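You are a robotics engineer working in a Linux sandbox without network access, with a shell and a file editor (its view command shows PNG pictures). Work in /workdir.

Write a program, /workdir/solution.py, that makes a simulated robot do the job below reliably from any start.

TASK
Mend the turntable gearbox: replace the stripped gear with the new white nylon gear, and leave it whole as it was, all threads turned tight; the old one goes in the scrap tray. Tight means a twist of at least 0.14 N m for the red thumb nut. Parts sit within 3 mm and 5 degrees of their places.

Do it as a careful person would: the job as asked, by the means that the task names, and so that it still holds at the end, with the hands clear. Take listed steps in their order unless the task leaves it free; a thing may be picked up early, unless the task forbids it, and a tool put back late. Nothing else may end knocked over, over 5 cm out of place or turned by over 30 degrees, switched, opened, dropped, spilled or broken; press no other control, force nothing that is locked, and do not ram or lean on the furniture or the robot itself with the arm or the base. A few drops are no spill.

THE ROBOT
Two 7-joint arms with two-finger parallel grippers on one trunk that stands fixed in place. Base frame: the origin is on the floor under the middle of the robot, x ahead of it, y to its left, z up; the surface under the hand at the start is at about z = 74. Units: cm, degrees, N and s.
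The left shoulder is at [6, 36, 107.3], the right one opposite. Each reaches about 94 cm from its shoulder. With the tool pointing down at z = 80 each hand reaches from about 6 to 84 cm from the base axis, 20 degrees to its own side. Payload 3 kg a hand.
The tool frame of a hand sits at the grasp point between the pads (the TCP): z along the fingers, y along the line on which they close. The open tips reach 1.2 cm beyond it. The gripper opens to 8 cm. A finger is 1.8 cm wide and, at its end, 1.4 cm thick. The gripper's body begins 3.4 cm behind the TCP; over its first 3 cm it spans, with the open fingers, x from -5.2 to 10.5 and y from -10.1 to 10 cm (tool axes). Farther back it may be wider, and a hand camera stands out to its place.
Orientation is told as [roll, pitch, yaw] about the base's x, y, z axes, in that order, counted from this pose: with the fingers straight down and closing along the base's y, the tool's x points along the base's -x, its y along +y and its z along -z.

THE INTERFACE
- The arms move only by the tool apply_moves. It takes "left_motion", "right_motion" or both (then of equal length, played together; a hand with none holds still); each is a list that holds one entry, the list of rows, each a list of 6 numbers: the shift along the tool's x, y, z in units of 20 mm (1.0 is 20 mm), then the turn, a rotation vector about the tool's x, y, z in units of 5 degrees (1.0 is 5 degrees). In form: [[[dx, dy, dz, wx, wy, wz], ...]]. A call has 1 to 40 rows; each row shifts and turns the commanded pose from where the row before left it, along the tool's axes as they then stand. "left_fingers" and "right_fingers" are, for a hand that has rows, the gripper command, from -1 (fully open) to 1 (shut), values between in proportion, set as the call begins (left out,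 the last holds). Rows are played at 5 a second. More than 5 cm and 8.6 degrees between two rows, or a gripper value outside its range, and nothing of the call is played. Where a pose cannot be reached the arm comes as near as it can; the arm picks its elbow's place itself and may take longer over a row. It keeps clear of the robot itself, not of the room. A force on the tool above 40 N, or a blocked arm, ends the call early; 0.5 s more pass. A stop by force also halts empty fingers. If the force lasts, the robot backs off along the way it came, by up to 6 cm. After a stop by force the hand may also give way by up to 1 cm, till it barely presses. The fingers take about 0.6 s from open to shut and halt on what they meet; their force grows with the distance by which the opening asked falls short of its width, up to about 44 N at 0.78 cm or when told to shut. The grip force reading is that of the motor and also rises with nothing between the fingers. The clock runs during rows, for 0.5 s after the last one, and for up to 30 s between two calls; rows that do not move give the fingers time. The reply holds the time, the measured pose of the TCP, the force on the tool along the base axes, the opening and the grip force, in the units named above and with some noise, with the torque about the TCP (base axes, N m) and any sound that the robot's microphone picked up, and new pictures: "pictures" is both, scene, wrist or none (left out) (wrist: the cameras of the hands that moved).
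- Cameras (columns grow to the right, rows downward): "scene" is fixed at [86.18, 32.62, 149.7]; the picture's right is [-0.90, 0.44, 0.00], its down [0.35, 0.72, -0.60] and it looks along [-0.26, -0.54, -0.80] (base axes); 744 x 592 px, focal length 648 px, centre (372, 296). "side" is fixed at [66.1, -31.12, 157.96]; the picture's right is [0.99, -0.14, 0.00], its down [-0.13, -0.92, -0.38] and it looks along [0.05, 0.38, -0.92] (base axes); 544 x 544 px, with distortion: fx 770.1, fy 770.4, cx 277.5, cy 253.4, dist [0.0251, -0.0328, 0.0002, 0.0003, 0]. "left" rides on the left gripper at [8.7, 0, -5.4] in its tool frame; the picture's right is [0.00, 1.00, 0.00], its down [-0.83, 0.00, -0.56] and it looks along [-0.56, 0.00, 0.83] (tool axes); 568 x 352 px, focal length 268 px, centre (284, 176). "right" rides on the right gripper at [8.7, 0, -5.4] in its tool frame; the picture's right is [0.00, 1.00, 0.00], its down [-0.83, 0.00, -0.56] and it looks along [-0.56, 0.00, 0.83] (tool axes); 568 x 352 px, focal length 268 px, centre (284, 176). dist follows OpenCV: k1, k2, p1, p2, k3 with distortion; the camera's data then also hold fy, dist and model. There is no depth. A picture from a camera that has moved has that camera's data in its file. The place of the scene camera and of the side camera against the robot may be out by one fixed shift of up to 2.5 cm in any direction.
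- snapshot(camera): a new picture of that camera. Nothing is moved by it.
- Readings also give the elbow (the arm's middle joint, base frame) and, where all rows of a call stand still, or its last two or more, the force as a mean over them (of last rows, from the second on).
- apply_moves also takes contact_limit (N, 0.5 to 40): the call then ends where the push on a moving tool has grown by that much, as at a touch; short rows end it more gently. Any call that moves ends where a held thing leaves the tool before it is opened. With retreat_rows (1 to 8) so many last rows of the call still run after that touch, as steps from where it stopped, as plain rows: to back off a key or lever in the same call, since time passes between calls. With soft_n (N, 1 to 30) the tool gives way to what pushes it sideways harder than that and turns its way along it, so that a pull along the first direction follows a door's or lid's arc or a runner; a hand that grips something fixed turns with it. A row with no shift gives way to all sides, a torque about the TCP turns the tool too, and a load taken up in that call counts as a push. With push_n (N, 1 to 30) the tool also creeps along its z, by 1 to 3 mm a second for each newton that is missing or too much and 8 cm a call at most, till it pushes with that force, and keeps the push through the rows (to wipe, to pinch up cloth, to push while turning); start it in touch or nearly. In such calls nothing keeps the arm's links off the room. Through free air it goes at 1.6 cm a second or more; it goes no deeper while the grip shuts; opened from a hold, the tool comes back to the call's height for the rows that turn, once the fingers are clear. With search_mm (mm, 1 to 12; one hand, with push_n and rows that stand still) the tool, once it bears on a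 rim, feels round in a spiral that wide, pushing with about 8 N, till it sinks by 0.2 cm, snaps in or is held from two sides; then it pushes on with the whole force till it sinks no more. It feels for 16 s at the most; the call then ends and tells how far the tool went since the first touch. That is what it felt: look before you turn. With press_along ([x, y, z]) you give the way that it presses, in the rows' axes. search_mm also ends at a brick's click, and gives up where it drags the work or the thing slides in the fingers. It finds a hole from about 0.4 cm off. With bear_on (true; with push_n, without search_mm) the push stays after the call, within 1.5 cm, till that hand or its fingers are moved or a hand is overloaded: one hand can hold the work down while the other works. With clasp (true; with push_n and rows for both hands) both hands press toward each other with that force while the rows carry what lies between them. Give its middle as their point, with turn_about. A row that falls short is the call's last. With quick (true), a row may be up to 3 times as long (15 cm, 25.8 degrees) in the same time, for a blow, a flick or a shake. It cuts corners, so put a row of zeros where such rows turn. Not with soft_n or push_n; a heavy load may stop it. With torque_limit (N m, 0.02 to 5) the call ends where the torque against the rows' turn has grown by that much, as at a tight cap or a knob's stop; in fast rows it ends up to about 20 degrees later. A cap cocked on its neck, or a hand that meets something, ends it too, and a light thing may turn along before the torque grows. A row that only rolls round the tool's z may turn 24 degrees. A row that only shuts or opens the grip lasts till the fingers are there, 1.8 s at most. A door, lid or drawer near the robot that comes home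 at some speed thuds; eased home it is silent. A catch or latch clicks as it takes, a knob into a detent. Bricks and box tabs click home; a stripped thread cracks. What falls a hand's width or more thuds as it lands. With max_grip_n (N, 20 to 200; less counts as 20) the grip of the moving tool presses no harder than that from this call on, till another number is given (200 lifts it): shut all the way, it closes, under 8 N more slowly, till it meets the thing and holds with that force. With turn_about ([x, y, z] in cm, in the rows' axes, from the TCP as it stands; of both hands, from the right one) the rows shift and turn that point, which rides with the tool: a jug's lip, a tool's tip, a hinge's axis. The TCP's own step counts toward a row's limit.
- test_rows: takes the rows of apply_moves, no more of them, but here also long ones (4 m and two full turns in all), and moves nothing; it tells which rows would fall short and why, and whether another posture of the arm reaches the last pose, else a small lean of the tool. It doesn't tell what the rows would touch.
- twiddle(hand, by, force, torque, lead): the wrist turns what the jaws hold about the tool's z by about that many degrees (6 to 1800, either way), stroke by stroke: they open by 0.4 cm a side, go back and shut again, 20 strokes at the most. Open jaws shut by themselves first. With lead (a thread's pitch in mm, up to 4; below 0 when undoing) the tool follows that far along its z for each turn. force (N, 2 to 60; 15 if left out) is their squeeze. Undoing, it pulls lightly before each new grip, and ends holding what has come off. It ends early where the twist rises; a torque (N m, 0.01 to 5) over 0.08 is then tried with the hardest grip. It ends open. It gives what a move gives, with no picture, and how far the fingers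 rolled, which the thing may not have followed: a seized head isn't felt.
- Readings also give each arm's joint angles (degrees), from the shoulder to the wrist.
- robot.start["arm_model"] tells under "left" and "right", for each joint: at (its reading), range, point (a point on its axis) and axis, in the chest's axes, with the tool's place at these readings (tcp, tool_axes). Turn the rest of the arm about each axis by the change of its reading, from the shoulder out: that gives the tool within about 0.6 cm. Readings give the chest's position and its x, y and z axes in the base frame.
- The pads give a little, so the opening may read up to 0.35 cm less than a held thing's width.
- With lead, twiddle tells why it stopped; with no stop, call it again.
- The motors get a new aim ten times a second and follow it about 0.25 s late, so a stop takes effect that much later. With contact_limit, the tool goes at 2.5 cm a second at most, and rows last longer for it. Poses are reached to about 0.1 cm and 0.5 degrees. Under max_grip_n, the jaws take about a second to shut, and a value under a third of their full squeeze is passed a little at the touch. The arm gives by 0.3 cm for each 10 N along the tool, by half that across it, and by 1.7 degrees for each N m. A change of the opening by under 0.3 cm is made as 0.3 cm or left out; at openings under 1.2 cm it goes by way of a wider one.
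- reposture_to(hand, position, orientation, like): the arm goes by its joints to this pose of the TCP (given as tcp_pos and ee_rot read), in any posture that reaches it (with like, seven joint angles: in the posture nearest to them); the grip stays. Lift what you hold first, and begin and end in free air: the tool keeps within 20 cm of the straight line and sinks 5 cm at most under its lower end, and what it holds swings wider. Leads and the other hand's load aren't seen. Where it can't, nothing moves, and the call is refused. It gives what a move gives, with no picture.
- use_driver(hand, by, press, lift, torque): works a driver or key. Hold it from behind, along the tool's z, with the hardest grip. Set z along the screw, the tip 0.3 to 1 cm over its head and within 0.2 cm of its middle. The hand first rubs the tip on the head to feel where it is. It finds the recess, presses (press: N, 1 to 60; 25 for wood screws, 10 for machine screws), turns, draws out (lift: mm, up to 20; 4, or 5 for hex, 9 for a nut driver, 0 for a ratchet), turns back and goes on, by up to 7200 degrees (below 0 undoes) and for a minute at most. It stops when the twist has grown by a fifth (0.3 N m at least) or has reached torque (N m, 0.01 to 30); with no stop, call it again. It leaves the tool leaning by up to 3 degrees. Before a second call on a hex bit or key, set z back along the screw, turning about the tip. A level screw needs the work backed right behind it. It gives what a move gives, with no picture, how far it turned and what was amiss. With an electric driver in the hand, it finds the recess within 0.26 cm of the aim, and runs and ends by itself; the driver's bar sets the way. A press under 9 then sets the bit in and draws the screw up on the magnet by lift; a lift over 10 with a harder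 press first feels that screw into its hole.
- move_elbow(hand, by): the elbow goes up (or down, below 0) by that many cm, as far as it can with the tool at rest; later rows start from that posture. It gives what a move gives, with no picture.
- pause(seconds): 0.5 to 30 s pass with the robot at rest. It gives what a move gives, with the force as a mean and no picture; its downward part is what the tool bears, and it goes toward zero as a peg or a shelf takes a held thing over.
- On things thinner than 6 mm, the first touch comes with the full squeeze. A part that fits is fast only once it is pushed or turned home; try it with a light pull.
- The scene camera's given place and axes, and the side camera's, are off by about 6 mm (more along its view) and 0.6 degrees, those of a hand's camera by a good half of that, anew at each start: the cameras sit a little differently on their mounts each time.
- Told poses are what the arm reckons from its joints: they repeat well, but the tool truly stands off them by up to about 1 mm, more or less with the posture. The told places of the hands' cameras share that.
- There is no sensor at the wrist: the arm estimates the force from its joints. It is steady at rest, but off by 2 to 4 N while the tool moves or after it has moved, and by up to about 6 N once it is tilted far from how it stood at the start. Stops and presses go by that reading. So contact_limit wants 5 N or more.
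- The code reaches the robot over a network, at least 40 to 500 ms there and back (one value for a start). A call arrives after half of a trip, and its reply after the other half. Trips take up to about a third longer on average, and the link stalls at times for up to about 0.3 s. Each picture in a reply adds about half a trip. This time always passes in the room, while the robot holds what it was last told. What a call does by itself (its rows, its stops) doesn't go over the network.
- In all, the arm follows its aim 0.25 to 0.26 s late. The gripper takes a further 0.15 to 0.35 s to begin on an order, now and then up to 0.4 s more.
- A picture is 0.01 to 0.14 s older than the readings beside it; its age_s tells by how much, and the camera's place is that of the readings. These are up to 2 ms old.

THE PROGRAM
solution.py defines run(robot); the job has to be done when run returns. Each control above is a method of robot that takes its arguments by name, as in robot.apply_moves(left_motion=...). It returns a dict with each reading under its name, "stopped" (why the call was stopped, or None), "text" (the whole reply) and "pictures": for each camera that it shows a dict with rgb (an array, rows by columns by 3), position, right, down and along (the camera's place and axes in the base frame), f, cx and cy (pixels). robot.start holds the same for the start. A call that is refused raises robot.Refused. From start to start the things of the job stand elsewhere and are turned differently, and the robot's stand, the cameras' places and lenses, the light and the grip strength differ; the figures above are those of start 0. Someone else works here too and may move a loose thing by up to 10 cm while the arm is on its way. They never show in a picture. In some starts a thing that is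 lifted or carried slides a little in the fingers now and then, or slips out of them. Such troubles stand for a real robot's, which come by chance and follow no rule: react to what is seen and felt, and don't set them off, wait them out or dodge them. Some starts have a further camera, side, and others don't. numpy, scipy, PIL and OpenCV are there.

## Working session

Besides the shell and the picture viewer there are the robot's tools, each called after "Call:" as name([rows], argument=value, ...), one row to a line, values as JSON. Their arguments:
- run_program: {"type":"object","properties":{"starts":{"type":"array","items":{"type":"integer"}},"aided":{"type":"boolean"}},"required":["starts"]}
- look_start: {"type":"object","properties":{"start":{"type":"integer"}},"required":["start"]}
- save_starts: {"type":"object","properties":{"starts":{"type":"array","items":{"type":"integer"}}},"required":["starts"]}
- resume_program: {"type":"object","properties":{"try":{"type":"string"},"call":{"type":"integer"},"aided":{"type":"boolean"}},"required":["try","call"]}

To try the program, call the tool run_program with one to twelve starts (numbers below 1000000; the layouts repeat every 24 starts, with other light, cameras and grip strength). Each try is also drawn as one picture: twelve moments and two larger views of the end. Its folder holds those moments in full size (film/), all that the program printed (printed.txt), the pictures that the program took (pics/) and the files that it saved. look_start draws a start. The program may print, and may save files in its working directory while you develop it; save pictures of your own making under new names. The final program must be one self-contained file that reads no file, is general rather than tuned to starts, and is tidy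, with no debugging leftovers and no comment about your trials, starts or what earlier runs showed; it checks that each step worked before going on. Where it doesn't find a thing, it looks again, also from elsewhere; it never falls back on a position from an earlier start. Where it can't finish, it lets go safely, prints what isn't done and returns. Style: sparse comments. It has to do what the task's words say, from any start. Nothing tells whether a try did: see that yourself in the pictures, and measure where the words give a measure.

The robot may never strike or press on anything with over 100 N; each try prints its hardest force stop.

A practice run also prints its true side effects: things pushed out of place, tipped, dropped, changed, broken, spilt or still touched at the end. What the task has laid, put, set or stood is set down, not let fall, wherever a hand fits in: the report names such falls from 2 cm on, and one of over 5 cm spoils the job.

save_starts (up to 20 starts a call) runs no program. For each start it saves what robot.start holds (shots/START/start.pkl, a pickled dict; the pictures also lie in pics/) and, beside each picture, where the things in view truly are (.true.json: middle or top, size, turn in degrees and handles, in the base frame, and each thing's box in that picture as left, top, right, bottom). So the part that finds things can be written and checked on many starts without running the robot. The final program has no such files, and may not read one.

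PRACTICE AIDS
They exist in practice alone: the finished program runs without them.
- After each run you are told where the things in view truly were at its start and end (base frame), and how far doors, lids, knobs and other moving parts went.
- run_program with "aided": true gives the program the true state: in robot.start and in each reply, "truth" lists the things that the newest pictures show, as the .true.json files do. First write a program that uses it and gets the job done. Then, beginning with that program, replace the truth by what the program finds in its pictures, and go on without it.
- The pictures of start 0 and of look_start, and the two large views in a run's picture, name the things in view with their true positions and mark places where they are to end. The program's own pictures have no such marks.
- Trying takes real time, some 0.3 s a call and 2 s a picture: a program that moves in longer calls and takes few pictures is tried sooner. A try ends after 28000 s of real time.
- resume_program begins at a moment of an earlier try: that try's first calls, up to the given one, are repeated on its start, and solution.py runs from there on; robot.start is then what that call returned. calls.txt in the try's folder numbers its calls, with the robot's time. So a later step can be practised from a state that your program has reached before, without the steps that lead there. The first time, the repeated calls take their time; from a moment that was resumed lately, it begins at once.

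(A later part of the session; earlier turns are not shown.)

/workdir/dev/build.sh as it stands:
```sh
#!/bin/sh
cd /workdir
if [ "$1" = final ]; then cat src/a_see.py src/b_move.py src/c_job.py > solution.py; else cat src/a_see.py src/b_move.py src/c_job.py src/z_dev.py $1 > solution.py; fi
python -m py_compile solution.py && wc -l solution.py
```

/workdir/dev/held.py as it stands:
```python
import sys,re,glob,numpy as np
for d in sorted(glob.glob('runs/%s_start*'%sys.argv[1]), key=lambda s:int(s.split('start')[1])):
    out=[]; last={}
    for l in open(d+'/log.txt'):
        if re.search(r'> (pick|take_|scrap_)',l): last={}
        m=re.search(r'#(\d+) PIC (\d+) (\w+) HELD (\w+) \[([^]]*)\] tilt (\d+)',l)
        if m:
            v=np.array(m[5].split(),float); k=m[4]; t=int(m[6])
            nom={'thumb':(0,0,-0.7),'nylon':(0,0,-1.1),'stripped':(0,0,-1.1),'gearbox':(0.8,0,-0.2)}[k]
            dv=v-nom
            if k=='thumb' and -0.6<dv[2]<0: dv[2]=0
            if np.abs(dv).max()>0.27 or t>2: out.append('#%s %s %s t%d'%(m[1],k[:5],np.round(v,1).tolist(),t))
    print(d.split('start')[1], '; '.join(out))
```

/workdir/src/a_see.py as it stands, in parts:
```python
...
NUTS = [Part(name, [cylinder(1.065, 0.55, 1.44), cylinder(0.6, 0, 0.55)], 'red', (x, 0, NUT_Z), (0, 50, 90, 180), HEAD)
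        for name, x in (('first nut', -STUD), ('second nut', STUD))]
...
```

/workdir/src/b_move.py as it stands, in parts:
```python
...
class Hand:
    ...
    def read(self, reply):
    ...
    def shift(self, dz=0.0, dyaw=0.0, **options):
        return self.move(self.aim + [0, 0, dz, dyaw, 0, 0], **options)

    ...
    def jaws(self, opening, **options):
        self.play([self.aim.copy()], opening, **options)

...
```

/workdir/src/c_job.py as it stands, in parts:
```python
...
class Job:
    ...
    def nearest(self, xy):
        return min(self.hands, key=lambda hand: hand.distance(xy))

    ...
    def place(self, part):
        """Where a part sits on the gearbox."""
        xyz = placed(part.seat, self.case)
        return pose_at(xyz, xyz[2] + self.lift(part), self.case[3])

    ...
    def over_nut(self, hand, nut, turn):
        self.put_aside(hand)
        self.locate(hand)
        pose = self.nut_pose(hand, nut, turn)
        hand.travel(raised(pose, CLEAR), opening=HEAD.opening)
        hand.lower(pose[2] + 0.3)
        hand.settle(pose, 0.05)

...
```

Call:
run_program(starts=[39,40,41,42,43,44,45,46], aided=true)

```text
start 39: the program ran to its end; ended at 1365 s after 631 calls; force stops 0; side effects: none; picture: runs/038_start39/film.png
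truly, at the start (base frame, cm): gearbox case middle [68.2, 3.3, 77.4], turned -8.0 degrees; brass gear middle [65.0, 2.0, 78.4], turned -8.0 degrees; white nylon gear middle [73.8, 17.3, 75.0], turned -25.0 degrees; black gear middle [71.6, 1.0, 78.4], turned -8.0 degrees; gearbox cover middle [68.0, 1.6, 79.8], turned -8.0 degrees; red thumb nut middle [60.8, 2.6, 80.9], turned -8.0 degrees; red thumb nut middle [75.1, 0.5, 80.9], turned -8.0 degrees; stripped gear middle [68.3, 1.5, 78.4], turned -8.0 degrees; scrap tray top [71.3, -13.5, 74.4], turned -92.0 degrees; blue t-shirt middle [74.5, 33.4, 76.6], its own corners (two of the hem, then the upper outer ends) [[65.7, 38.1, 74.2], [77.3, 26.3, 74.2], [79.2, 28.5, 75.6], [72.3, 40.8, 74.1]], the middle of its top edge [85.2, 27.0, 74.8], 20% lying open; scrap tray middle [71.3, -13.5, 75.4], turned -92.0 degrees; orange t-shirt middle [76.5, -31.5, 76.6], its own corners (two of the hem, then the upper outer ends) [[77.9, -21.6, 74.2], [70.8, -36.6, 74.2], [73.5, -37.6, 75.6], [82.7, -26.9, 74.1]], the middle of its top edge [74.1, -43.8, 74.8], 20% lying open; rack jaw middle [88.5, 12.5, 76.5], turned 165.0 degrees
truly, at the end (base frame, cm): gearbox case middle [68.2, 3.3, 77.4], turned -8.0 degrees; brass gear middle [65.0, 2.0, 78.4], turned -9.0 degrees; white nylon gear middle [68.3, 1.5, 78.4], turned -78.0 degrees; black gear middle [71.6, 1.0, 78.4], turned -8.0 degrees; gearbox cover middle [67.9, 1.6, 79.8], turned -9.0 degrees; red thumb nut middle [60.8, 2.6, 80.9], turned 22.0 degrees; red thumb nut middle [75.1, 0.5, 80.9], turned -42.0 degrees; stripped gear middle [71.3, -13.5, 75.4], turned -45.0 degrees; scrap tray top [71.3, -13.5, 74.4], turned -92.0 degrees; blue t-shirt middle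 [74.5, 33.4, 76.6], its own corners (two of the hem, then the upper outer ends) [[65.7, 38.1, 74.2], [77.3, 26.3, 74.2], [79.2, 28.5, 75.6], [72.3, 40.8, 74.1]], the middle of its top edge [85.2, 27.0, 74.8], 20% lying open; orange t-shirt middle [76.5, -31.5, 76.6], its own corners (two of the hem, then the upper outer ends) [[77.9, -21.6, 74.2], [70.8, -36.6, 74.2], [73.5, -37.6, 75.6], [82.7, -26.9, 74.1]], the middle of its top edge [74.1, -43.8, 74.8], 20% lying open; folded teal t-shirt middle [73.4, 58.1, 77.1], turned -89.0 degrees; scrap tray middle [71.3, -13.5, 75.4], turned -92.0 degrees; folded teal t-shirt middle [73.7, 57.3, 75.0], turned -91.0 degrees

start 40: the program ran to its end; ended at 1454 s after 714 calls; force stops 0; side effects: none; picture: runs/038_start40/film.png
truly, at the start (base frame, cm): gearbox case middle [77.0, 1.0, 77.4], turned 1.0 degrees; brass gear middle [74.0, -0.9, 78.4], turned 1.0 degrees; white nylon gear middle [79.5, 18.7, 75.0], turned 2.0 degrees; black gear middle [80.7, -0.8, 78.4], turned 1.0 degrees; gearbox cover middle [77.0, -0.8, 79.8], turned 1.0 degrees; red thumb nut middle [69.8, -1.0, 80.9], turned 1.0 degrees; red thumb nut middle [84.2, -0.7, 80.9], turned 1.0 degrees; stripped gear middle [77.3, -0.8, 78.4], turned 1.0 degrees; scrap tray top [68.5, -14.5, 74.4], turned -104.0 degrees; scrap tray middle [68.5, -14.5, 75.4], turned -104.0 degrees; orange t-shirt middle [76.5, -31.5, 76.6], its own corners (two of the hem, then the upper outer ends) [[77.9, -21.6, 74.2], [70.8, -36.6, 74.2], [73.5, -37.6, 75.6], [82.7, -26.9, 74.1]], the middle of its top edge [74.1, -43.8, 74.8], 20% lying open; blue t-shirt middle [74.5, 33.4, 76.6], its own corners (two of the hem, then the upper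 outer ends) [[65.7, 38.1, 74.2], [77.3, 26.3, 74.2], [79.2, 28.5, 75.6], [72.3, 40.8, 74.1]], the middle of its top edge [85.2, 27.0, 74.8], 20% lying open
truly, at the end (base frame, cm): gearbox case middle [77.1, 0.9, 77.4], turned 1.0 degrees; brass gear middle [74.2, -0.9, 78.4], turned 2.0 degrees; white nylon gear middle [77.5, -0.8, 78.4], turned -38.0 degrees; black gear middle [80.8, -0.8, 78.4], turned 2.0 degrees; gearbox cover middle [77.1, -0.9, 79.8], turned 1.0 degrees; red thumb nut middle [70.0, -1.1, 80.9], turned -10.0 degrees; red thumb nut middle [84.3, -0.7, 80.9], turned 2.0 degrees; stripped gear middle [68.4, -14.5, 75.4], turned -30.0 degrees; scrap tray top [68.5, -14.5, 74.4], turned -104.0 degrees; blue t-shirt middle [74.5, 33.4, 76.6], its own corners (two of the hem, then the upper outer ends) [[65.7, 38.1, 74.2], [77.3, 26.3, 74.2], [79.2, 28.5, 75.6], [72.3, 40.8, 74.1]], the middle of its top edge [85.2, 27.0, 74.8], 20% lying open; orange t-shirt middle [76.5, -31.5, 76.6], its own corners (two of the hem, then the upper outer ends) [[77.9, -21.6, 74.2], [70.8, -36.6, 74.2], [73.5, -37.6, 75.6], [82.7, -26.9, 74.1]], the middle of its top edge [74.1, -43.8, 74.8], 20% lying open; scrap tray middle [68.5, -14.5, 75.4], turned -104.0 degrees; folded teal t-shirt middle [73.4, 58.1, 77.1], turned -89.0 degrees; folded teal t-shirt middle [73.7, 57.3, 75.0], turned -91.0 degrees
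T#410 pick: the new gear has been moved

start 41: the program ran to its end; ended at 1474 s after 668 calls; force stops 0; side effects: none; picture: runs/038_start41/film.png
truly, at the start (base frame, cm): gearbox case middle [69.1, -2.1, 77.4], turned 11.0 degrees; brass gear middle [66.5, -4.4, 78.4], turned 11.0 degrees; white nylon gear middle [74.4, 13.9, 75.0], turned -16.0 degrees; black gear middle [73.1, -3.1, 78.4], turned 11.0 degrees; gearbox cover middle [69.5, -3.8, 79.8], turned 11.0 degrees; red thumb nut middle [62.4, -5.2, 80.9], turned 11.0 degrees; red thumb nut middle [76.5, -2.5, 80.9], turned 11.0 degrees; stripped gear middle [69.8, -3.8, 78.4], turned 11.0 degrees; scrap tray top [69.9, -17.2, 74.4], turned -79.0 degrees; blue t-shirt middle [74.5, 28.4, 76.6], its own corners (two of the hem, then the upper outer ends) [[65.7, 33.1, 74.2], [77.3, 21.3, 74.2], [79.2, 23.5, 75.6], [72.3, 35.8, 74.1]], the middle of its top edge [85.2, 22.0, 74.8], 20% lying open; orange t-shirt middle [76.5, -36.5, 76.6], its own corners (two of the hem, then the upper outer ends) [[77.9, -26.6, 74.2], [70.8, -41.6, 74.2], [73.5, -42.6, 75.6], [82.7, -31.9, 74.1]], the middle of its top edge [74.1, -48.8, 74.8], 20% lying open; scrap tray middle [69.9, -17.2, 75.4], turned -79.0 degrees; folded teal t-shirt middle [73.4, 53.1, 77.1], turned -89.0 degrees; folded teal t-shirt middle [73.7, 52.3, 75.0], turned -91.0 degrees
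truly, at the end (base frame, cm): gearbox case middle [69.1, -1.9, 77.4], turned 11.0 degrees; brass gear middle [66.5, -4.2, 78.4], turned 10.0 degrees; white nylon gear middle [69.8, -3.6, 78.4], turned -70.0 degrees; black gear middle [73.1, -2.9, 78.4], turned 11.0 degrees; gearbox cover middle [69.5, -3.7, 79.8], turned 11.0 degrees; red thumb nut middle [62.4, -5.0, 80.9], turned 44.0 degrees; red thumb nut middle [76.6, -2.2, 80.9], turned 63.0 degrees; stripped gear middle [69.7, -16.9, 75.4], turned -30.0 degrees; scrap tray top [70.0, -17.2, 74.4], turned -79.0 degrees; orange t-shirt middle [76.5, -36.5, 76.6], its own corners (two of the hem, then the upper outer ends) [[77.9, -26.6, 74.2], [70.8, -41.6, 74.2], [73.5, -42.6, 75.6], [82.7, -31.9, 74.1]], the middle of its top edge [74.1, -48.8, 74.8], 20% lying open; blue t-shirt middle [74.5, 28.4, 76.6], its own corners (two of the hem, then the upper outer ends) [[65.7, 33.1, 74.2], [77.3, 21.3, 74.2], [79.2, 23.5, 75.6], [72.3, 35.8, 74.1]], the middle of its top edge [85.2, 22.0, 74.8], 20% lying open; scrap tray middle [70.0, -17.2, 75.4], turned -79.0 degrees; folded teal t-shirt middle [73.4, 53.1, 77.1], turned -89.0 degrees; folded teal t-shirt middle [73.7, 52.3, 75.0], turned -91.0 degrees

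start 42: the program ran to its end; ended at 1239 s after 620 calls; force stops 0; side effects: none; picture: runs/038_start42/film.png
truly, at the start (base frame, cm): gearbox case middle [67.0, -4.8, 77.4], turned -5.0 degrees; brass gear middle [63.8, -6.3, 78.4], turned -5.0 degrees; white nylon gear middle [74.1, 14.4, 75.0], turned 2.0 degrees; black gear middle [70.5, -6.9, 78.4], turned -5.0 degrees; gearbox cover middle [66.8, -6.6, 79.8], turned -5.0 degrees; red thumb nut middle [59.7, -6.0, 80.9], turned -5.0 degrees; red thumb nut middle [74.0, -7.2, 80.9], turned -5.0 degrees; stripped gear middle [67.1, -6.6, 78.4], turned -5.0 degrees; scrap tray top [71.7, -20.4, 74.4], turned -95.0 degrees; scrap tray middle [71.7, -20.4, 75.4], turned -95.0 degrees; orange t-shirt middle [76.5, -36.5, 76.6], its own corners (two of the hem, then the upper outer ends) [[77.9, -26.6, 74.2], [70.8, -41.6, 74.2], [73.5, -42.6, 75.6], [82.7, -31.9, 74.1]], the middle of its top edge [74.1, -48.8, 74.8], 20% lying open; blue t-shirt middle [74.5, 28.4, 76.6], its own corners (two of the hem, then the upper outer ends) [[65.7, 33.1, 74.2], [77.3, 21.3, 74.2], [79.2, 23.5, 75.6], [72.3, 35.8, 74.1]], the middle of its top edge [85.2, 22.0, 74.8], 20% lying open; rack jaw middle [88.5, 7.5, 76.5], turned 165.0 degrees
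truly, at the end (base frame, cm): gearbox case middle [67.1, -4.8, 77.4], turned -5.0 degrees; brass gear middle [63.9, -6.3, 78.4], turned -5.0 degrees; white nylon gear middle [67.2, -6.6, 78.4], turned -45.0 degrees; black gear middle [70.6, -6.9, 78.4], turned -5.0 degrees; gearbox cover middle [66.9, -6.6, 79.8], turned -5.0 degrees; red thumb nut middle [59.7, -6.0, 80.9], turned -14.0 degrees; red thumb nut middle [74.1, -7.3, 80.9], turned -26.0 degrees; stripped gear middle [71.7, -20.2, 75.4], turned -75.0 degrees; scrap tray top [71.8, -20.4, 74.4], turned -95.0 degrees; blue t-shirt middle [74.5, 28.4, 76.6], its own corners (two of the hem, then the upper outer ends) [[65.7, 33.1, 74.2], [77.3, 21.3, 74.2], [79.2, 23.5, 75.6], [72.3, 35.8, 74.1]], the middle of its top edge [85.2, 22.0, 74.8], 20% lying open; orange t-shirt middle [76.5, -36.5, 76.6], its own corners (two of the hem, then the upper outer ends) [[77.9, -26.6, 74.2], [70.8, -41.6, 74.2], [73.5, -42.6, 75.6], [82.7, -31.9, 74.1]], the middle of its top edge [74.1, -48.8, 74.8], 20% lying open; scrap tray middle [71.8, -20.4, 75.4], turned -95.0 degrees; folded teal t-shirt middle [73.4, 53.1, 77.1], turned -89.0 degrees; folded teal t-shirt middle [73.7, 52.3, 75.0], turned -91.0 degrees

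start 43: the program ran to its end; ended at 1315 s after 691 calls; force stops 0; side effects: none; picture: runs/038_start43/film.png
truly, at the start (base frame, cm): gearbox case middle [69.9, -3.9, 77.4], turned 23.0 degrees; brass gear middle [67.8, -6.7, 78.4], turned 23.0 degrees; white nylon gear middle [72.6, 8.4, 75.0], turned -33.0 degrees; black gear middle [74.0, -4.1, 78.4], turned 23.0 degrees; gearbox cover middle [70.5, -5.6, 79.8], turned 23.0 degrees; red thumb nut middle [63.9, -8.3, 80.9], turned 23.0 degrees; red thumb nut middle [77.2, -2.8, 80.9], turned 23.0 degrees; stripped gear middle [70.8, -5.4, 78.4], turned 23.0 degrees; scrap tray top [68.3, -20.2, 74.4], turned -82.0 degrees; blue t-shirt middle [74.5, 28.4, 76.6], its own corners (two of the hem, then the upper outer ends) [[65.7, 33.1, 74.2], [77.3, 21.3, 74.2], [79.2, 23.5, 75.6], [72.3, 35.8, 74.1]], the middle of its top edge [85.2, 22.0, 74.8], 20% lying open; scrap tray middle [68.3, -20.2, 75.4], turned -82.0 degrees; orange t-shirt middle [76.5, -36.5, 76.6], its own corners (two of the hem, then the upper outer ends) [[77.9, -26.6, 74.2], [70.8, -41.6, 74.2], [73.5, -42.6, 75.6], [82.7, -31.9, 74.1]], the middle of its top edge [74.1, -48.8, 74.8], 20% lying open; folded teal t-shirt middle [73.4, 53.1, 77.1], turned -89.0 degrees; folded teal t-shirt middle [73.7, 52.3, 75.0], turned -91.0 degrees
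truly, at the end (base frame, cm): gearbox case middle [69.8, -3.9, 77.4], turned 23.0 degrees; brass gear middle [67.7, -6.7, 78.4], turned 23.0 degrees; white nylon gear middle [70.8, -5.4, 78.4], turned -97.0 degrees; black gear middle [73.9, -4.1, 78.4], turned 23.0 degrees; gearbox cover middle [70.5, -5.6, 79.8], turned 22.0 degrees; red thumb nut middle [63.9, -8.3, 80.9], turned -1.0 degrees; red thumb nut middle [77.2, -2.8, 80.9], turned -64.0 degrees; stripped gear middle [68.1, -20.1, 75.4], turned -45.0 degrees; scrap tray top [68.3, -20.2, 74.4], turned -82.0 degrees; scrap tray middle [68.3, -20.2, 75.4], turned -82.0 degrees; blue t-shirt middle [74.5, 28.4, 76.6], its own corners (two of the hem, then the upper outer ends) [[65.7, 33.1, 74.2], [77.3, 21.3, 74.2], [79.2, 23.5, 75.6], [72.3, 35.8, 74.1]], the middle of its top edge [85.2, 22.0, 74.8], 20% lying open; orange t-shirt middle [76.5, -36.5, 76.6], its own corners (two of the hem, then the upper outer ends) [[77.9, -26.6, 74.2], [70.8, -41.6, 74.2], [73.5, -42.6, 75.6], [82.7, -31.9, 74.1]], the middle of its top edge [74.1, -48.8, 74.8], 20% lying open; folded teal t-shirt middle [73.4, 53.1, 77.1], turned -89.0 degrees; folded teal t-shirt middle [73.7, 52.3, 75.0], turned -91.0 degrees

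start 44: the program ran to its end; ended at 1390 s after 682 calls; force stops 0; side effects: none; picture: runs/038_start44/film.png
truly, at the start (base frame, cm): gearbox case middle [75.2, -5.2, 77.4], turned -1.0 degrees; brass gear middle [72.2, -7.0, 78.4], turned -1.0 degrees; white nylon gear middle [76.3, 6.0, 75.0], turned 8.0 degrees; black gear middle [78.9, -7.1, 78.4], turned -1.0 degrees; gearbox cover middle [75.2, -7.0, 79.8], turned -1.0 degrees; red thumb nut middle [68.0, -6.9, 80.9], turned -1.0 degrees; red thumb nut middle [82.4, -7.2, 80.9], turned -1.0 degrees; stripped gear middle [75.5, -7.0, 78.4], turned -1.0 degrees; scrap tray top [83.3, -20.8, 74.4], turned -100.0 degrees; blue t-shirt middle [79.5, 23.4, 76.6], its own corners (two of the hem, then the upper outer ends) [[70.7, 28.1, 74.2], [82.3, 16.3, 74.2], [84.2, 18.5, 75.6], [77.3, 30.8, 74.1]], the middle of its top edge [90.2, 17.0, 74.8], 20% lying open
truly, at the end (base frame, cm): gearbox case middle [75.2, -5.1, 77.4], turned -1.0 degrees; brass gear middle [72.2, -6.8, 78.4], turned -1.0 degrees; white nylon gear middle [75.5, -6.9, 78.4], turned -41.0 degrees; black gear middle [78.9, -7.0, 78.4], turned -1.0 degrees; gearbox cover middle [75.2, -6.9, 79.8], turned -2.0 degrees; red thumb nut middle [68.0, -6.7, 80.9], turned -22.0 degrees; red thumb nut middle [82.4, -7.1, 80.9], turned -5.0 degrees; stripped gear middle [83.1, -21.2, 75.4], turned -60.0 degrees; scrap tray top [83.4, -20.8, 74.4], turned -100.0 degrees; folded teal t-shirt middle [78.4, 48.1, 77.1], turned -89.0 degrees; blue t-shirt middle [79.5, 23.4, 76.6], its own corners (two of the hem, then the upper outer ends) [[70.7, 28.1, 74.2], [82.3, 16.3, 74.2], [84.2, 18.5, 75.6], [77.3, 30.8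, 74.1]], the middle of its top edge [90.2, 17.0, 74.8], 20% lying open; orange t-shirt middle [81.5, -41.5, 76.6], its own corners (two of the hem, then the upper outer ends) [[82.9, -31.6, 74.2], [75.8, -46.6, 74.2], [78.5, -47.6, 75.6], [87.7, -36.9, 74.1]], the middle of its top edge [79.1, -53.8, 74.8], 20% lying open; folded teal t-shirt middle [78.7, 47.3, 75.0], turned -91.0 degrees; scrap tray middle [83.4, -20.8, 75.4], turned -100.0 degrees

start 45: the program ran to its end; ended at 1196 s after 615 calls; force stops 0; side effects: none; picture: runs/038_start45/film.png
truly, at the start (base frame, cm): gearbox case middle [66.1, 0.9, 77.4], turned 21.0 degrees; brass gear middle [63.9, -1.8, 78.4], turned 21.0 degrees; white nylon gear middle [73.5, 14.5, 75.0], turned -22.0 degrees; black gear middle [70.2, 0.5, 78.4], turned 21.0 degrees; gearbox cover middle [66.7, -0.8, 79.8], turned 21.0 degrees; red thumb nut middle [59.9, -3.3, 80.9], turned 21.0 degrees; red thumb nut middle [73.4, 1.7, 80.9], turned 21.0 degrees; stripped gear middle [67.0, -0.7, 78.4], turned 21.0 degrees; scrap tray top [68.2, -17.2, 74.4], turned -72.0 degrees; scrap tray middle [68.2, -17.2, 75.4], turned -72.0 degrees; blue t-shirt middle [74.5, 33.4, 76.6], its own corners (two of the hem, then the upper outer ends) [[65.7, 38.1, 74.2], [77.3, 26.3, 74.2], [79.2, 28.5, 75.6], [72.3, 40.8, 74.1]], the middle of its top edge [85.2, 27.0, 74.8], 20% lying open; orange t-shirt middle [76.5, -31.5, 76.6], its own corners (two of the hem, then the upper outer ends) [[77.9, -21.6, 74.2], [70.8, -36.6, 74.2], [73.5, -37.6, 75.6], [82.7, -26.9, 74.1]], the middle of its top edge [74.1, -43.8, 74.8], 20% lying open; rack jaw middle [88.5, 12.5, 76.5], turned 165.0 degrees
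truly, at the end (base frame, cm): gearbox case middle [65.9, 0.9, 77.4], turned 22.0 degrees; brass gear middle [63.8, -1.9, 78.4], turned 22.0 degrees; white nylon gear middle [66.8, -0.6, 78.4], turned -78.0 degrees; black gear middle [70.0, 0.6, 78.4], turned 22.0 degrees; gearbox cover middle [66.6, -0.8, 79.8], turned 22.0 degrees; red thumb nut middle [59.9, -3.5, 80.9], turned -1.0 degrees; red thumb nut middle [73.2, 1.9, 80.9], turned -5.0 degrees; stripped gear middle [68.1, -17.4, 75.4], turned -60.0 degrees; scrap tray top [68.2, -17.2, 74.4], turned -72.0 degrees; blue t-shirt middle [74.5, 33.4, 76.6], its own corners (two of the hem, then the upper outer ends) [[65.7, 38.1, 74.2], [77.3, 26.3, 74.2], [79.2, 28.5, 75.6], [72.3, 40.8, 74.1]], the middle of its top edge [85.2, 27.0, 74.8], 20% lying open; scrap tray middle [68.2, -17.2, 75.4], turned -72.0 degrees; orange t-shirt middle [76.5, -31.5, 76.6], its own corners (two of the hem, then the upper outer ends) [[77.9, -21.6, 74.2], [70.8, -36.6, 74.2], [73.5, -37.6, 75.6], [82.7, -26.9, 74.1]], the middle of its top edge [74.1, -43.8, 74.8], 20% lying open; folded teal t-shirt middle [73.4, 58.1, 77.1], turned -89.0 degrees; folded teal t-shirt middle [73.7, 57.3, 75.0], turned -91.0 degrees

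start 46: the program ran to its end; ended at 1474 s after 666 calls; force stops 0; side effects: none; picture: runs/038_start46/film.png
truly, at the start (base frame, cm): gearbox case middle [68.4, -9.1, 77.4], turned 5.0 degrees; brass gear middle [65.6, -11.1, 78.4], turned 5.0 degrees; white nylon gear middle [74.3, 6.4, 75.0], turned -11.0 degrees; black gear middle [72.2, -10.6, 78.4], turned 5.0 degrees; gearbox cover middle [68.5, -10.9, 79.8], turned 5.0 degrees; red thumb nut middle [61.4, -11.5, 80.9], turned 5.0 degrees; red thumb nut middle [75.7, -10.3, 80.9], turned 5.0 degrees; stripped gear middle [68.8, -10.9, 78.4], turned 5.0 degrees; scrap tray top [68.9, -28.2, 74.4], turned -97.0 degrees; scrap tray middle [68.9, -28.2, 75.4], turned -97.0 degrees; blue t-shirt middle [74.5, 23.4, 76.6], its own corners (two of the hem, then the upper outer ends) [[65.7, 28.1, 74.2], [77.3, 16.3, 74.2], [79.2, 18.5, 75.6], [72.3, 30.8, 74.1]], the middle of its top edge [85.2, 17.0, 74.8], 20% lying open; orange t-shirt middle [76.5, -41.5, 76.6], its own corners (two of the hem, then the upper outer ends) [[77.9, -31.6, 74.2], [70.8, -46.6, 74.2], [73.5, -47.6, 75.6], [82.7, -36.9, 74.1]], the middle of its top edge [74.1, -53.8, 74.8], 20% lying open; rack jaw middle [88.5, 2.5, 76.5], turned 165.0 degrees
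truly, at the end (base frame, cm): gearbox case middle [68.5, -9.1, 77.4], turned 4.0 degrees; brass gear middle [65.6, -11.1, 78.4], turned 4.0 degrees; white nylon gear middle [68.9, -10.8, 78.4], turned 64.0 degrees; black gear middle [72.3, -10.6, 78.4], turned 4.0 degrees; gearbox cover middle [68.6, -10.9, 79.8], turned 4.0 degrees; red thumb nut middle [61.4, -11.4, 80.9], turned -7.0 degrees; red thumb nut middle [75.8, -10.3, 80.9], turned -21.0 degrees; stripped gear middle [68.8, -28.2, 75.4], turned -60.0 degrees; scrap tray top [68.9, -28.2, 74.4], turned -97.0 degrees; scrap tray middle [68.9, -28.2, 75.4], turned -97.0 degrees; blue t-shirt middle [74.5, 23.4, 76.6], its own corners (two of the hem, then the upper outer ends) [[65.7, 28.1, 74.2], [77.3, 16.3, 74.2], [79.2, 18.5, 75.6], [72.3, 30.8, 74.1]], the middle of its top edge [85.2, 17.0, 74.8], 20% lying open; orange t-shirt middle [76.5, -41.5, 76.6], its own corners (two of the hem, then the upper outer ends) [[77.9, -31.6, 74.2], [70.8, -46.6, 74.2], [73.5, -47.6, 75.6], [82.7, -36.9, 74.1]], the middle of its top edge [74.1, -53.8, 74.8], 20% lying open; folded teal t-shirt middle [73.7, 47.3, 75.0], turned -91.0 degrees
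T#247 pick: the new gear has been moved
```

```bash
cd /workdir; for r in runs/038_* runs/036_*; do echo "$(basename $r) search=$(grep -c search_mm $r/log.txt) oor=$(grep -c 'out of reach' $r/log.txt) $(grep -oE 'sound[^|]*' $r/log.txt | sort | uniq -c | tr '\n' ';' | cut -c1-100) maxF=$(grep -oE 'F \[[^]]*\]' $r/log.txt | tr -d 'F[],' | awk '{f=sqrt($1*$1+$2*$2+$3*$3); if (f>m) m=f} END {printf "%.0f", m}') $(tail -1 $r/log.txt)"; done; python dev/held.py 038 | cut -c1-200 | head -40
```

```text
038_start39 search=0 oor=0  maxF=15 END sim 1365 real 1492 calls 631 pics 96 troubles 0
038_start40 search=0 oor=0  maxF=13 END sim 1454 real 1663 calls 714 pics 120 troubles 1
038_start41 search=0 oor=0  maxF=14 END sim 1474 real 1591 calls 668 pics 100 troubles 0
038_start42 search=1 oor=0  maxF=13 END sim 1239 real 1449 calls 620 pics 96 troubles 0
038_start43 search=0 oor=0  maxF=16 END sim 1315 real 1497 calls 691 pics 108 troubles 0
038_start44 search=0 oor=0  maxF=14 END sim 1390 real 1583 calls 682 pics 108 troubles 0
038_start45 search=0 oor=0  maxF=9 END sim 1196 real 1382 calls 615 pics 92 troubles 0
038_start46 search=0 oor=0  maxF=13 END sim 1474 real 1709 calls 666 pics 105 troubles 1
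036_start13 search=0 oor=0  maxF=15 END sim 1414 real 1309 calls 687 pics 105 troubles 1
036_start15 search=0 oor=0  maxF=15 END sim 1416 real 1148 calls 725 pics 116 troubles 1
036_start19 search=2 oor=0  maxF=13 END sim 1352 real 1302 calls 699 pics 101 troubles 1
036_start2 search=1 oor=0  maxF=15 END sim 1885 real 1722 calls 726 pics 113 troubles 3
036_start23 search=1 oor=0  maxF=11 END sim 1252 real 1133 calls 647 pics 102 troubles 1
036_start8 search=0 oor=0  maxF=15 END sim 1550 real 1463 calls 764 pics 117 troubles 1
39 #261 nylon [0.6, 0.1, -1.2] t0; #397 gearb [0.0, 0.1, 0.4] t0; #400 gearb [0.1, 0.1, 0.4] t0; #404 gearb [0.1, 0.0, 0.4] t0
40 #315 nylon [0.7, -0.0, -1.3] t0; #476 gearb [-0.0, 0.0, 0.4] t0; #479 gearb [-0.0, -0.0, 0.3] t0; #483 gearb [0.0, 0.0, 0.3] t0
41 #266 nylon [0.7, 0.0, -1.3] t0; #401 gearb [-0.0, 0.0, 0.3] t0; #404 gearb [-0.0, 0.1, 0.3] t0; #408 gearb [-0.0, 0.1, 0.3] t0
42 #255 nylon [0.7, -0.0, -1.2] t0; #384 gearb [0.0, -0.0, 0.3] t1; #387 gearb [0.0, -0.0, 0.3] t0; #391 gearb [0.0, 0.0, 0.3] t0
43 #446 gearb [0.1, 0.1, 0.4] t1; #449 gearb [0.1, -0.0, 0.3] t0; #453 gearb [-0.0, -0.0, 0.3] t0
44 #307 nylon [0.5, 0.0, -1.3] t1; #437 gearb [0.1, -0.0, 0.3] t2; #440 gearb [-0.1, -0.1, 0.2] t2; #444 gearb [-0.1, -0.1, 0.2] t2
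45 #397 gearb [0.0, 0.0, 0.3] t0; #400 gearb [0.0, -0.0, 0.3] t0; #404 gearb [0.0, -0.0, 0.4] t0
46 #427 gearb [-0.1, -0.0, 0.4] t0; #430 gearb [-0.0, 0.1, 0.4] t0; #434 gearb [-0.0, 0.0, 0.4] t0
```

```bash
cd /workdir && cat > dev/f_torque.py <<'EOF'

_fin = Job.finish
def _finish(self):
    if _START in (3, 9, 5) and self.mounted >= {*NUTS}:
        for nut in NUTS:
            hand = self.nearest(self.place(nut))
            self.over_nut(hand, nut, -30)
            hand.jaws(0, max_grip_n=200)
            t = []
            for k in range(14):
                rep = hand.read(hand.robot.apply_moves(**{hand.name + '_motion': [[[0, 0, 0, 0, 0, -0.2 * (k > 0)]] + [[0] * 6] * 2]}))
                t.append(rep[hand.name + '_torque'][2])
            hand.aim = hand.pose.copy(); hand.jaws(3.6); hand.shift(2.0, step=0.5)
            print('undo torque', np.round(np.array(t) - t[0], 2))
    _fin(self)
Job.finish = _finish
EOF
cat dev/f_drop.py dev/f_torque.py > dev/f_both.py; dev/build.sh dev/f_both.py
```

```text
1580 solution.py
```

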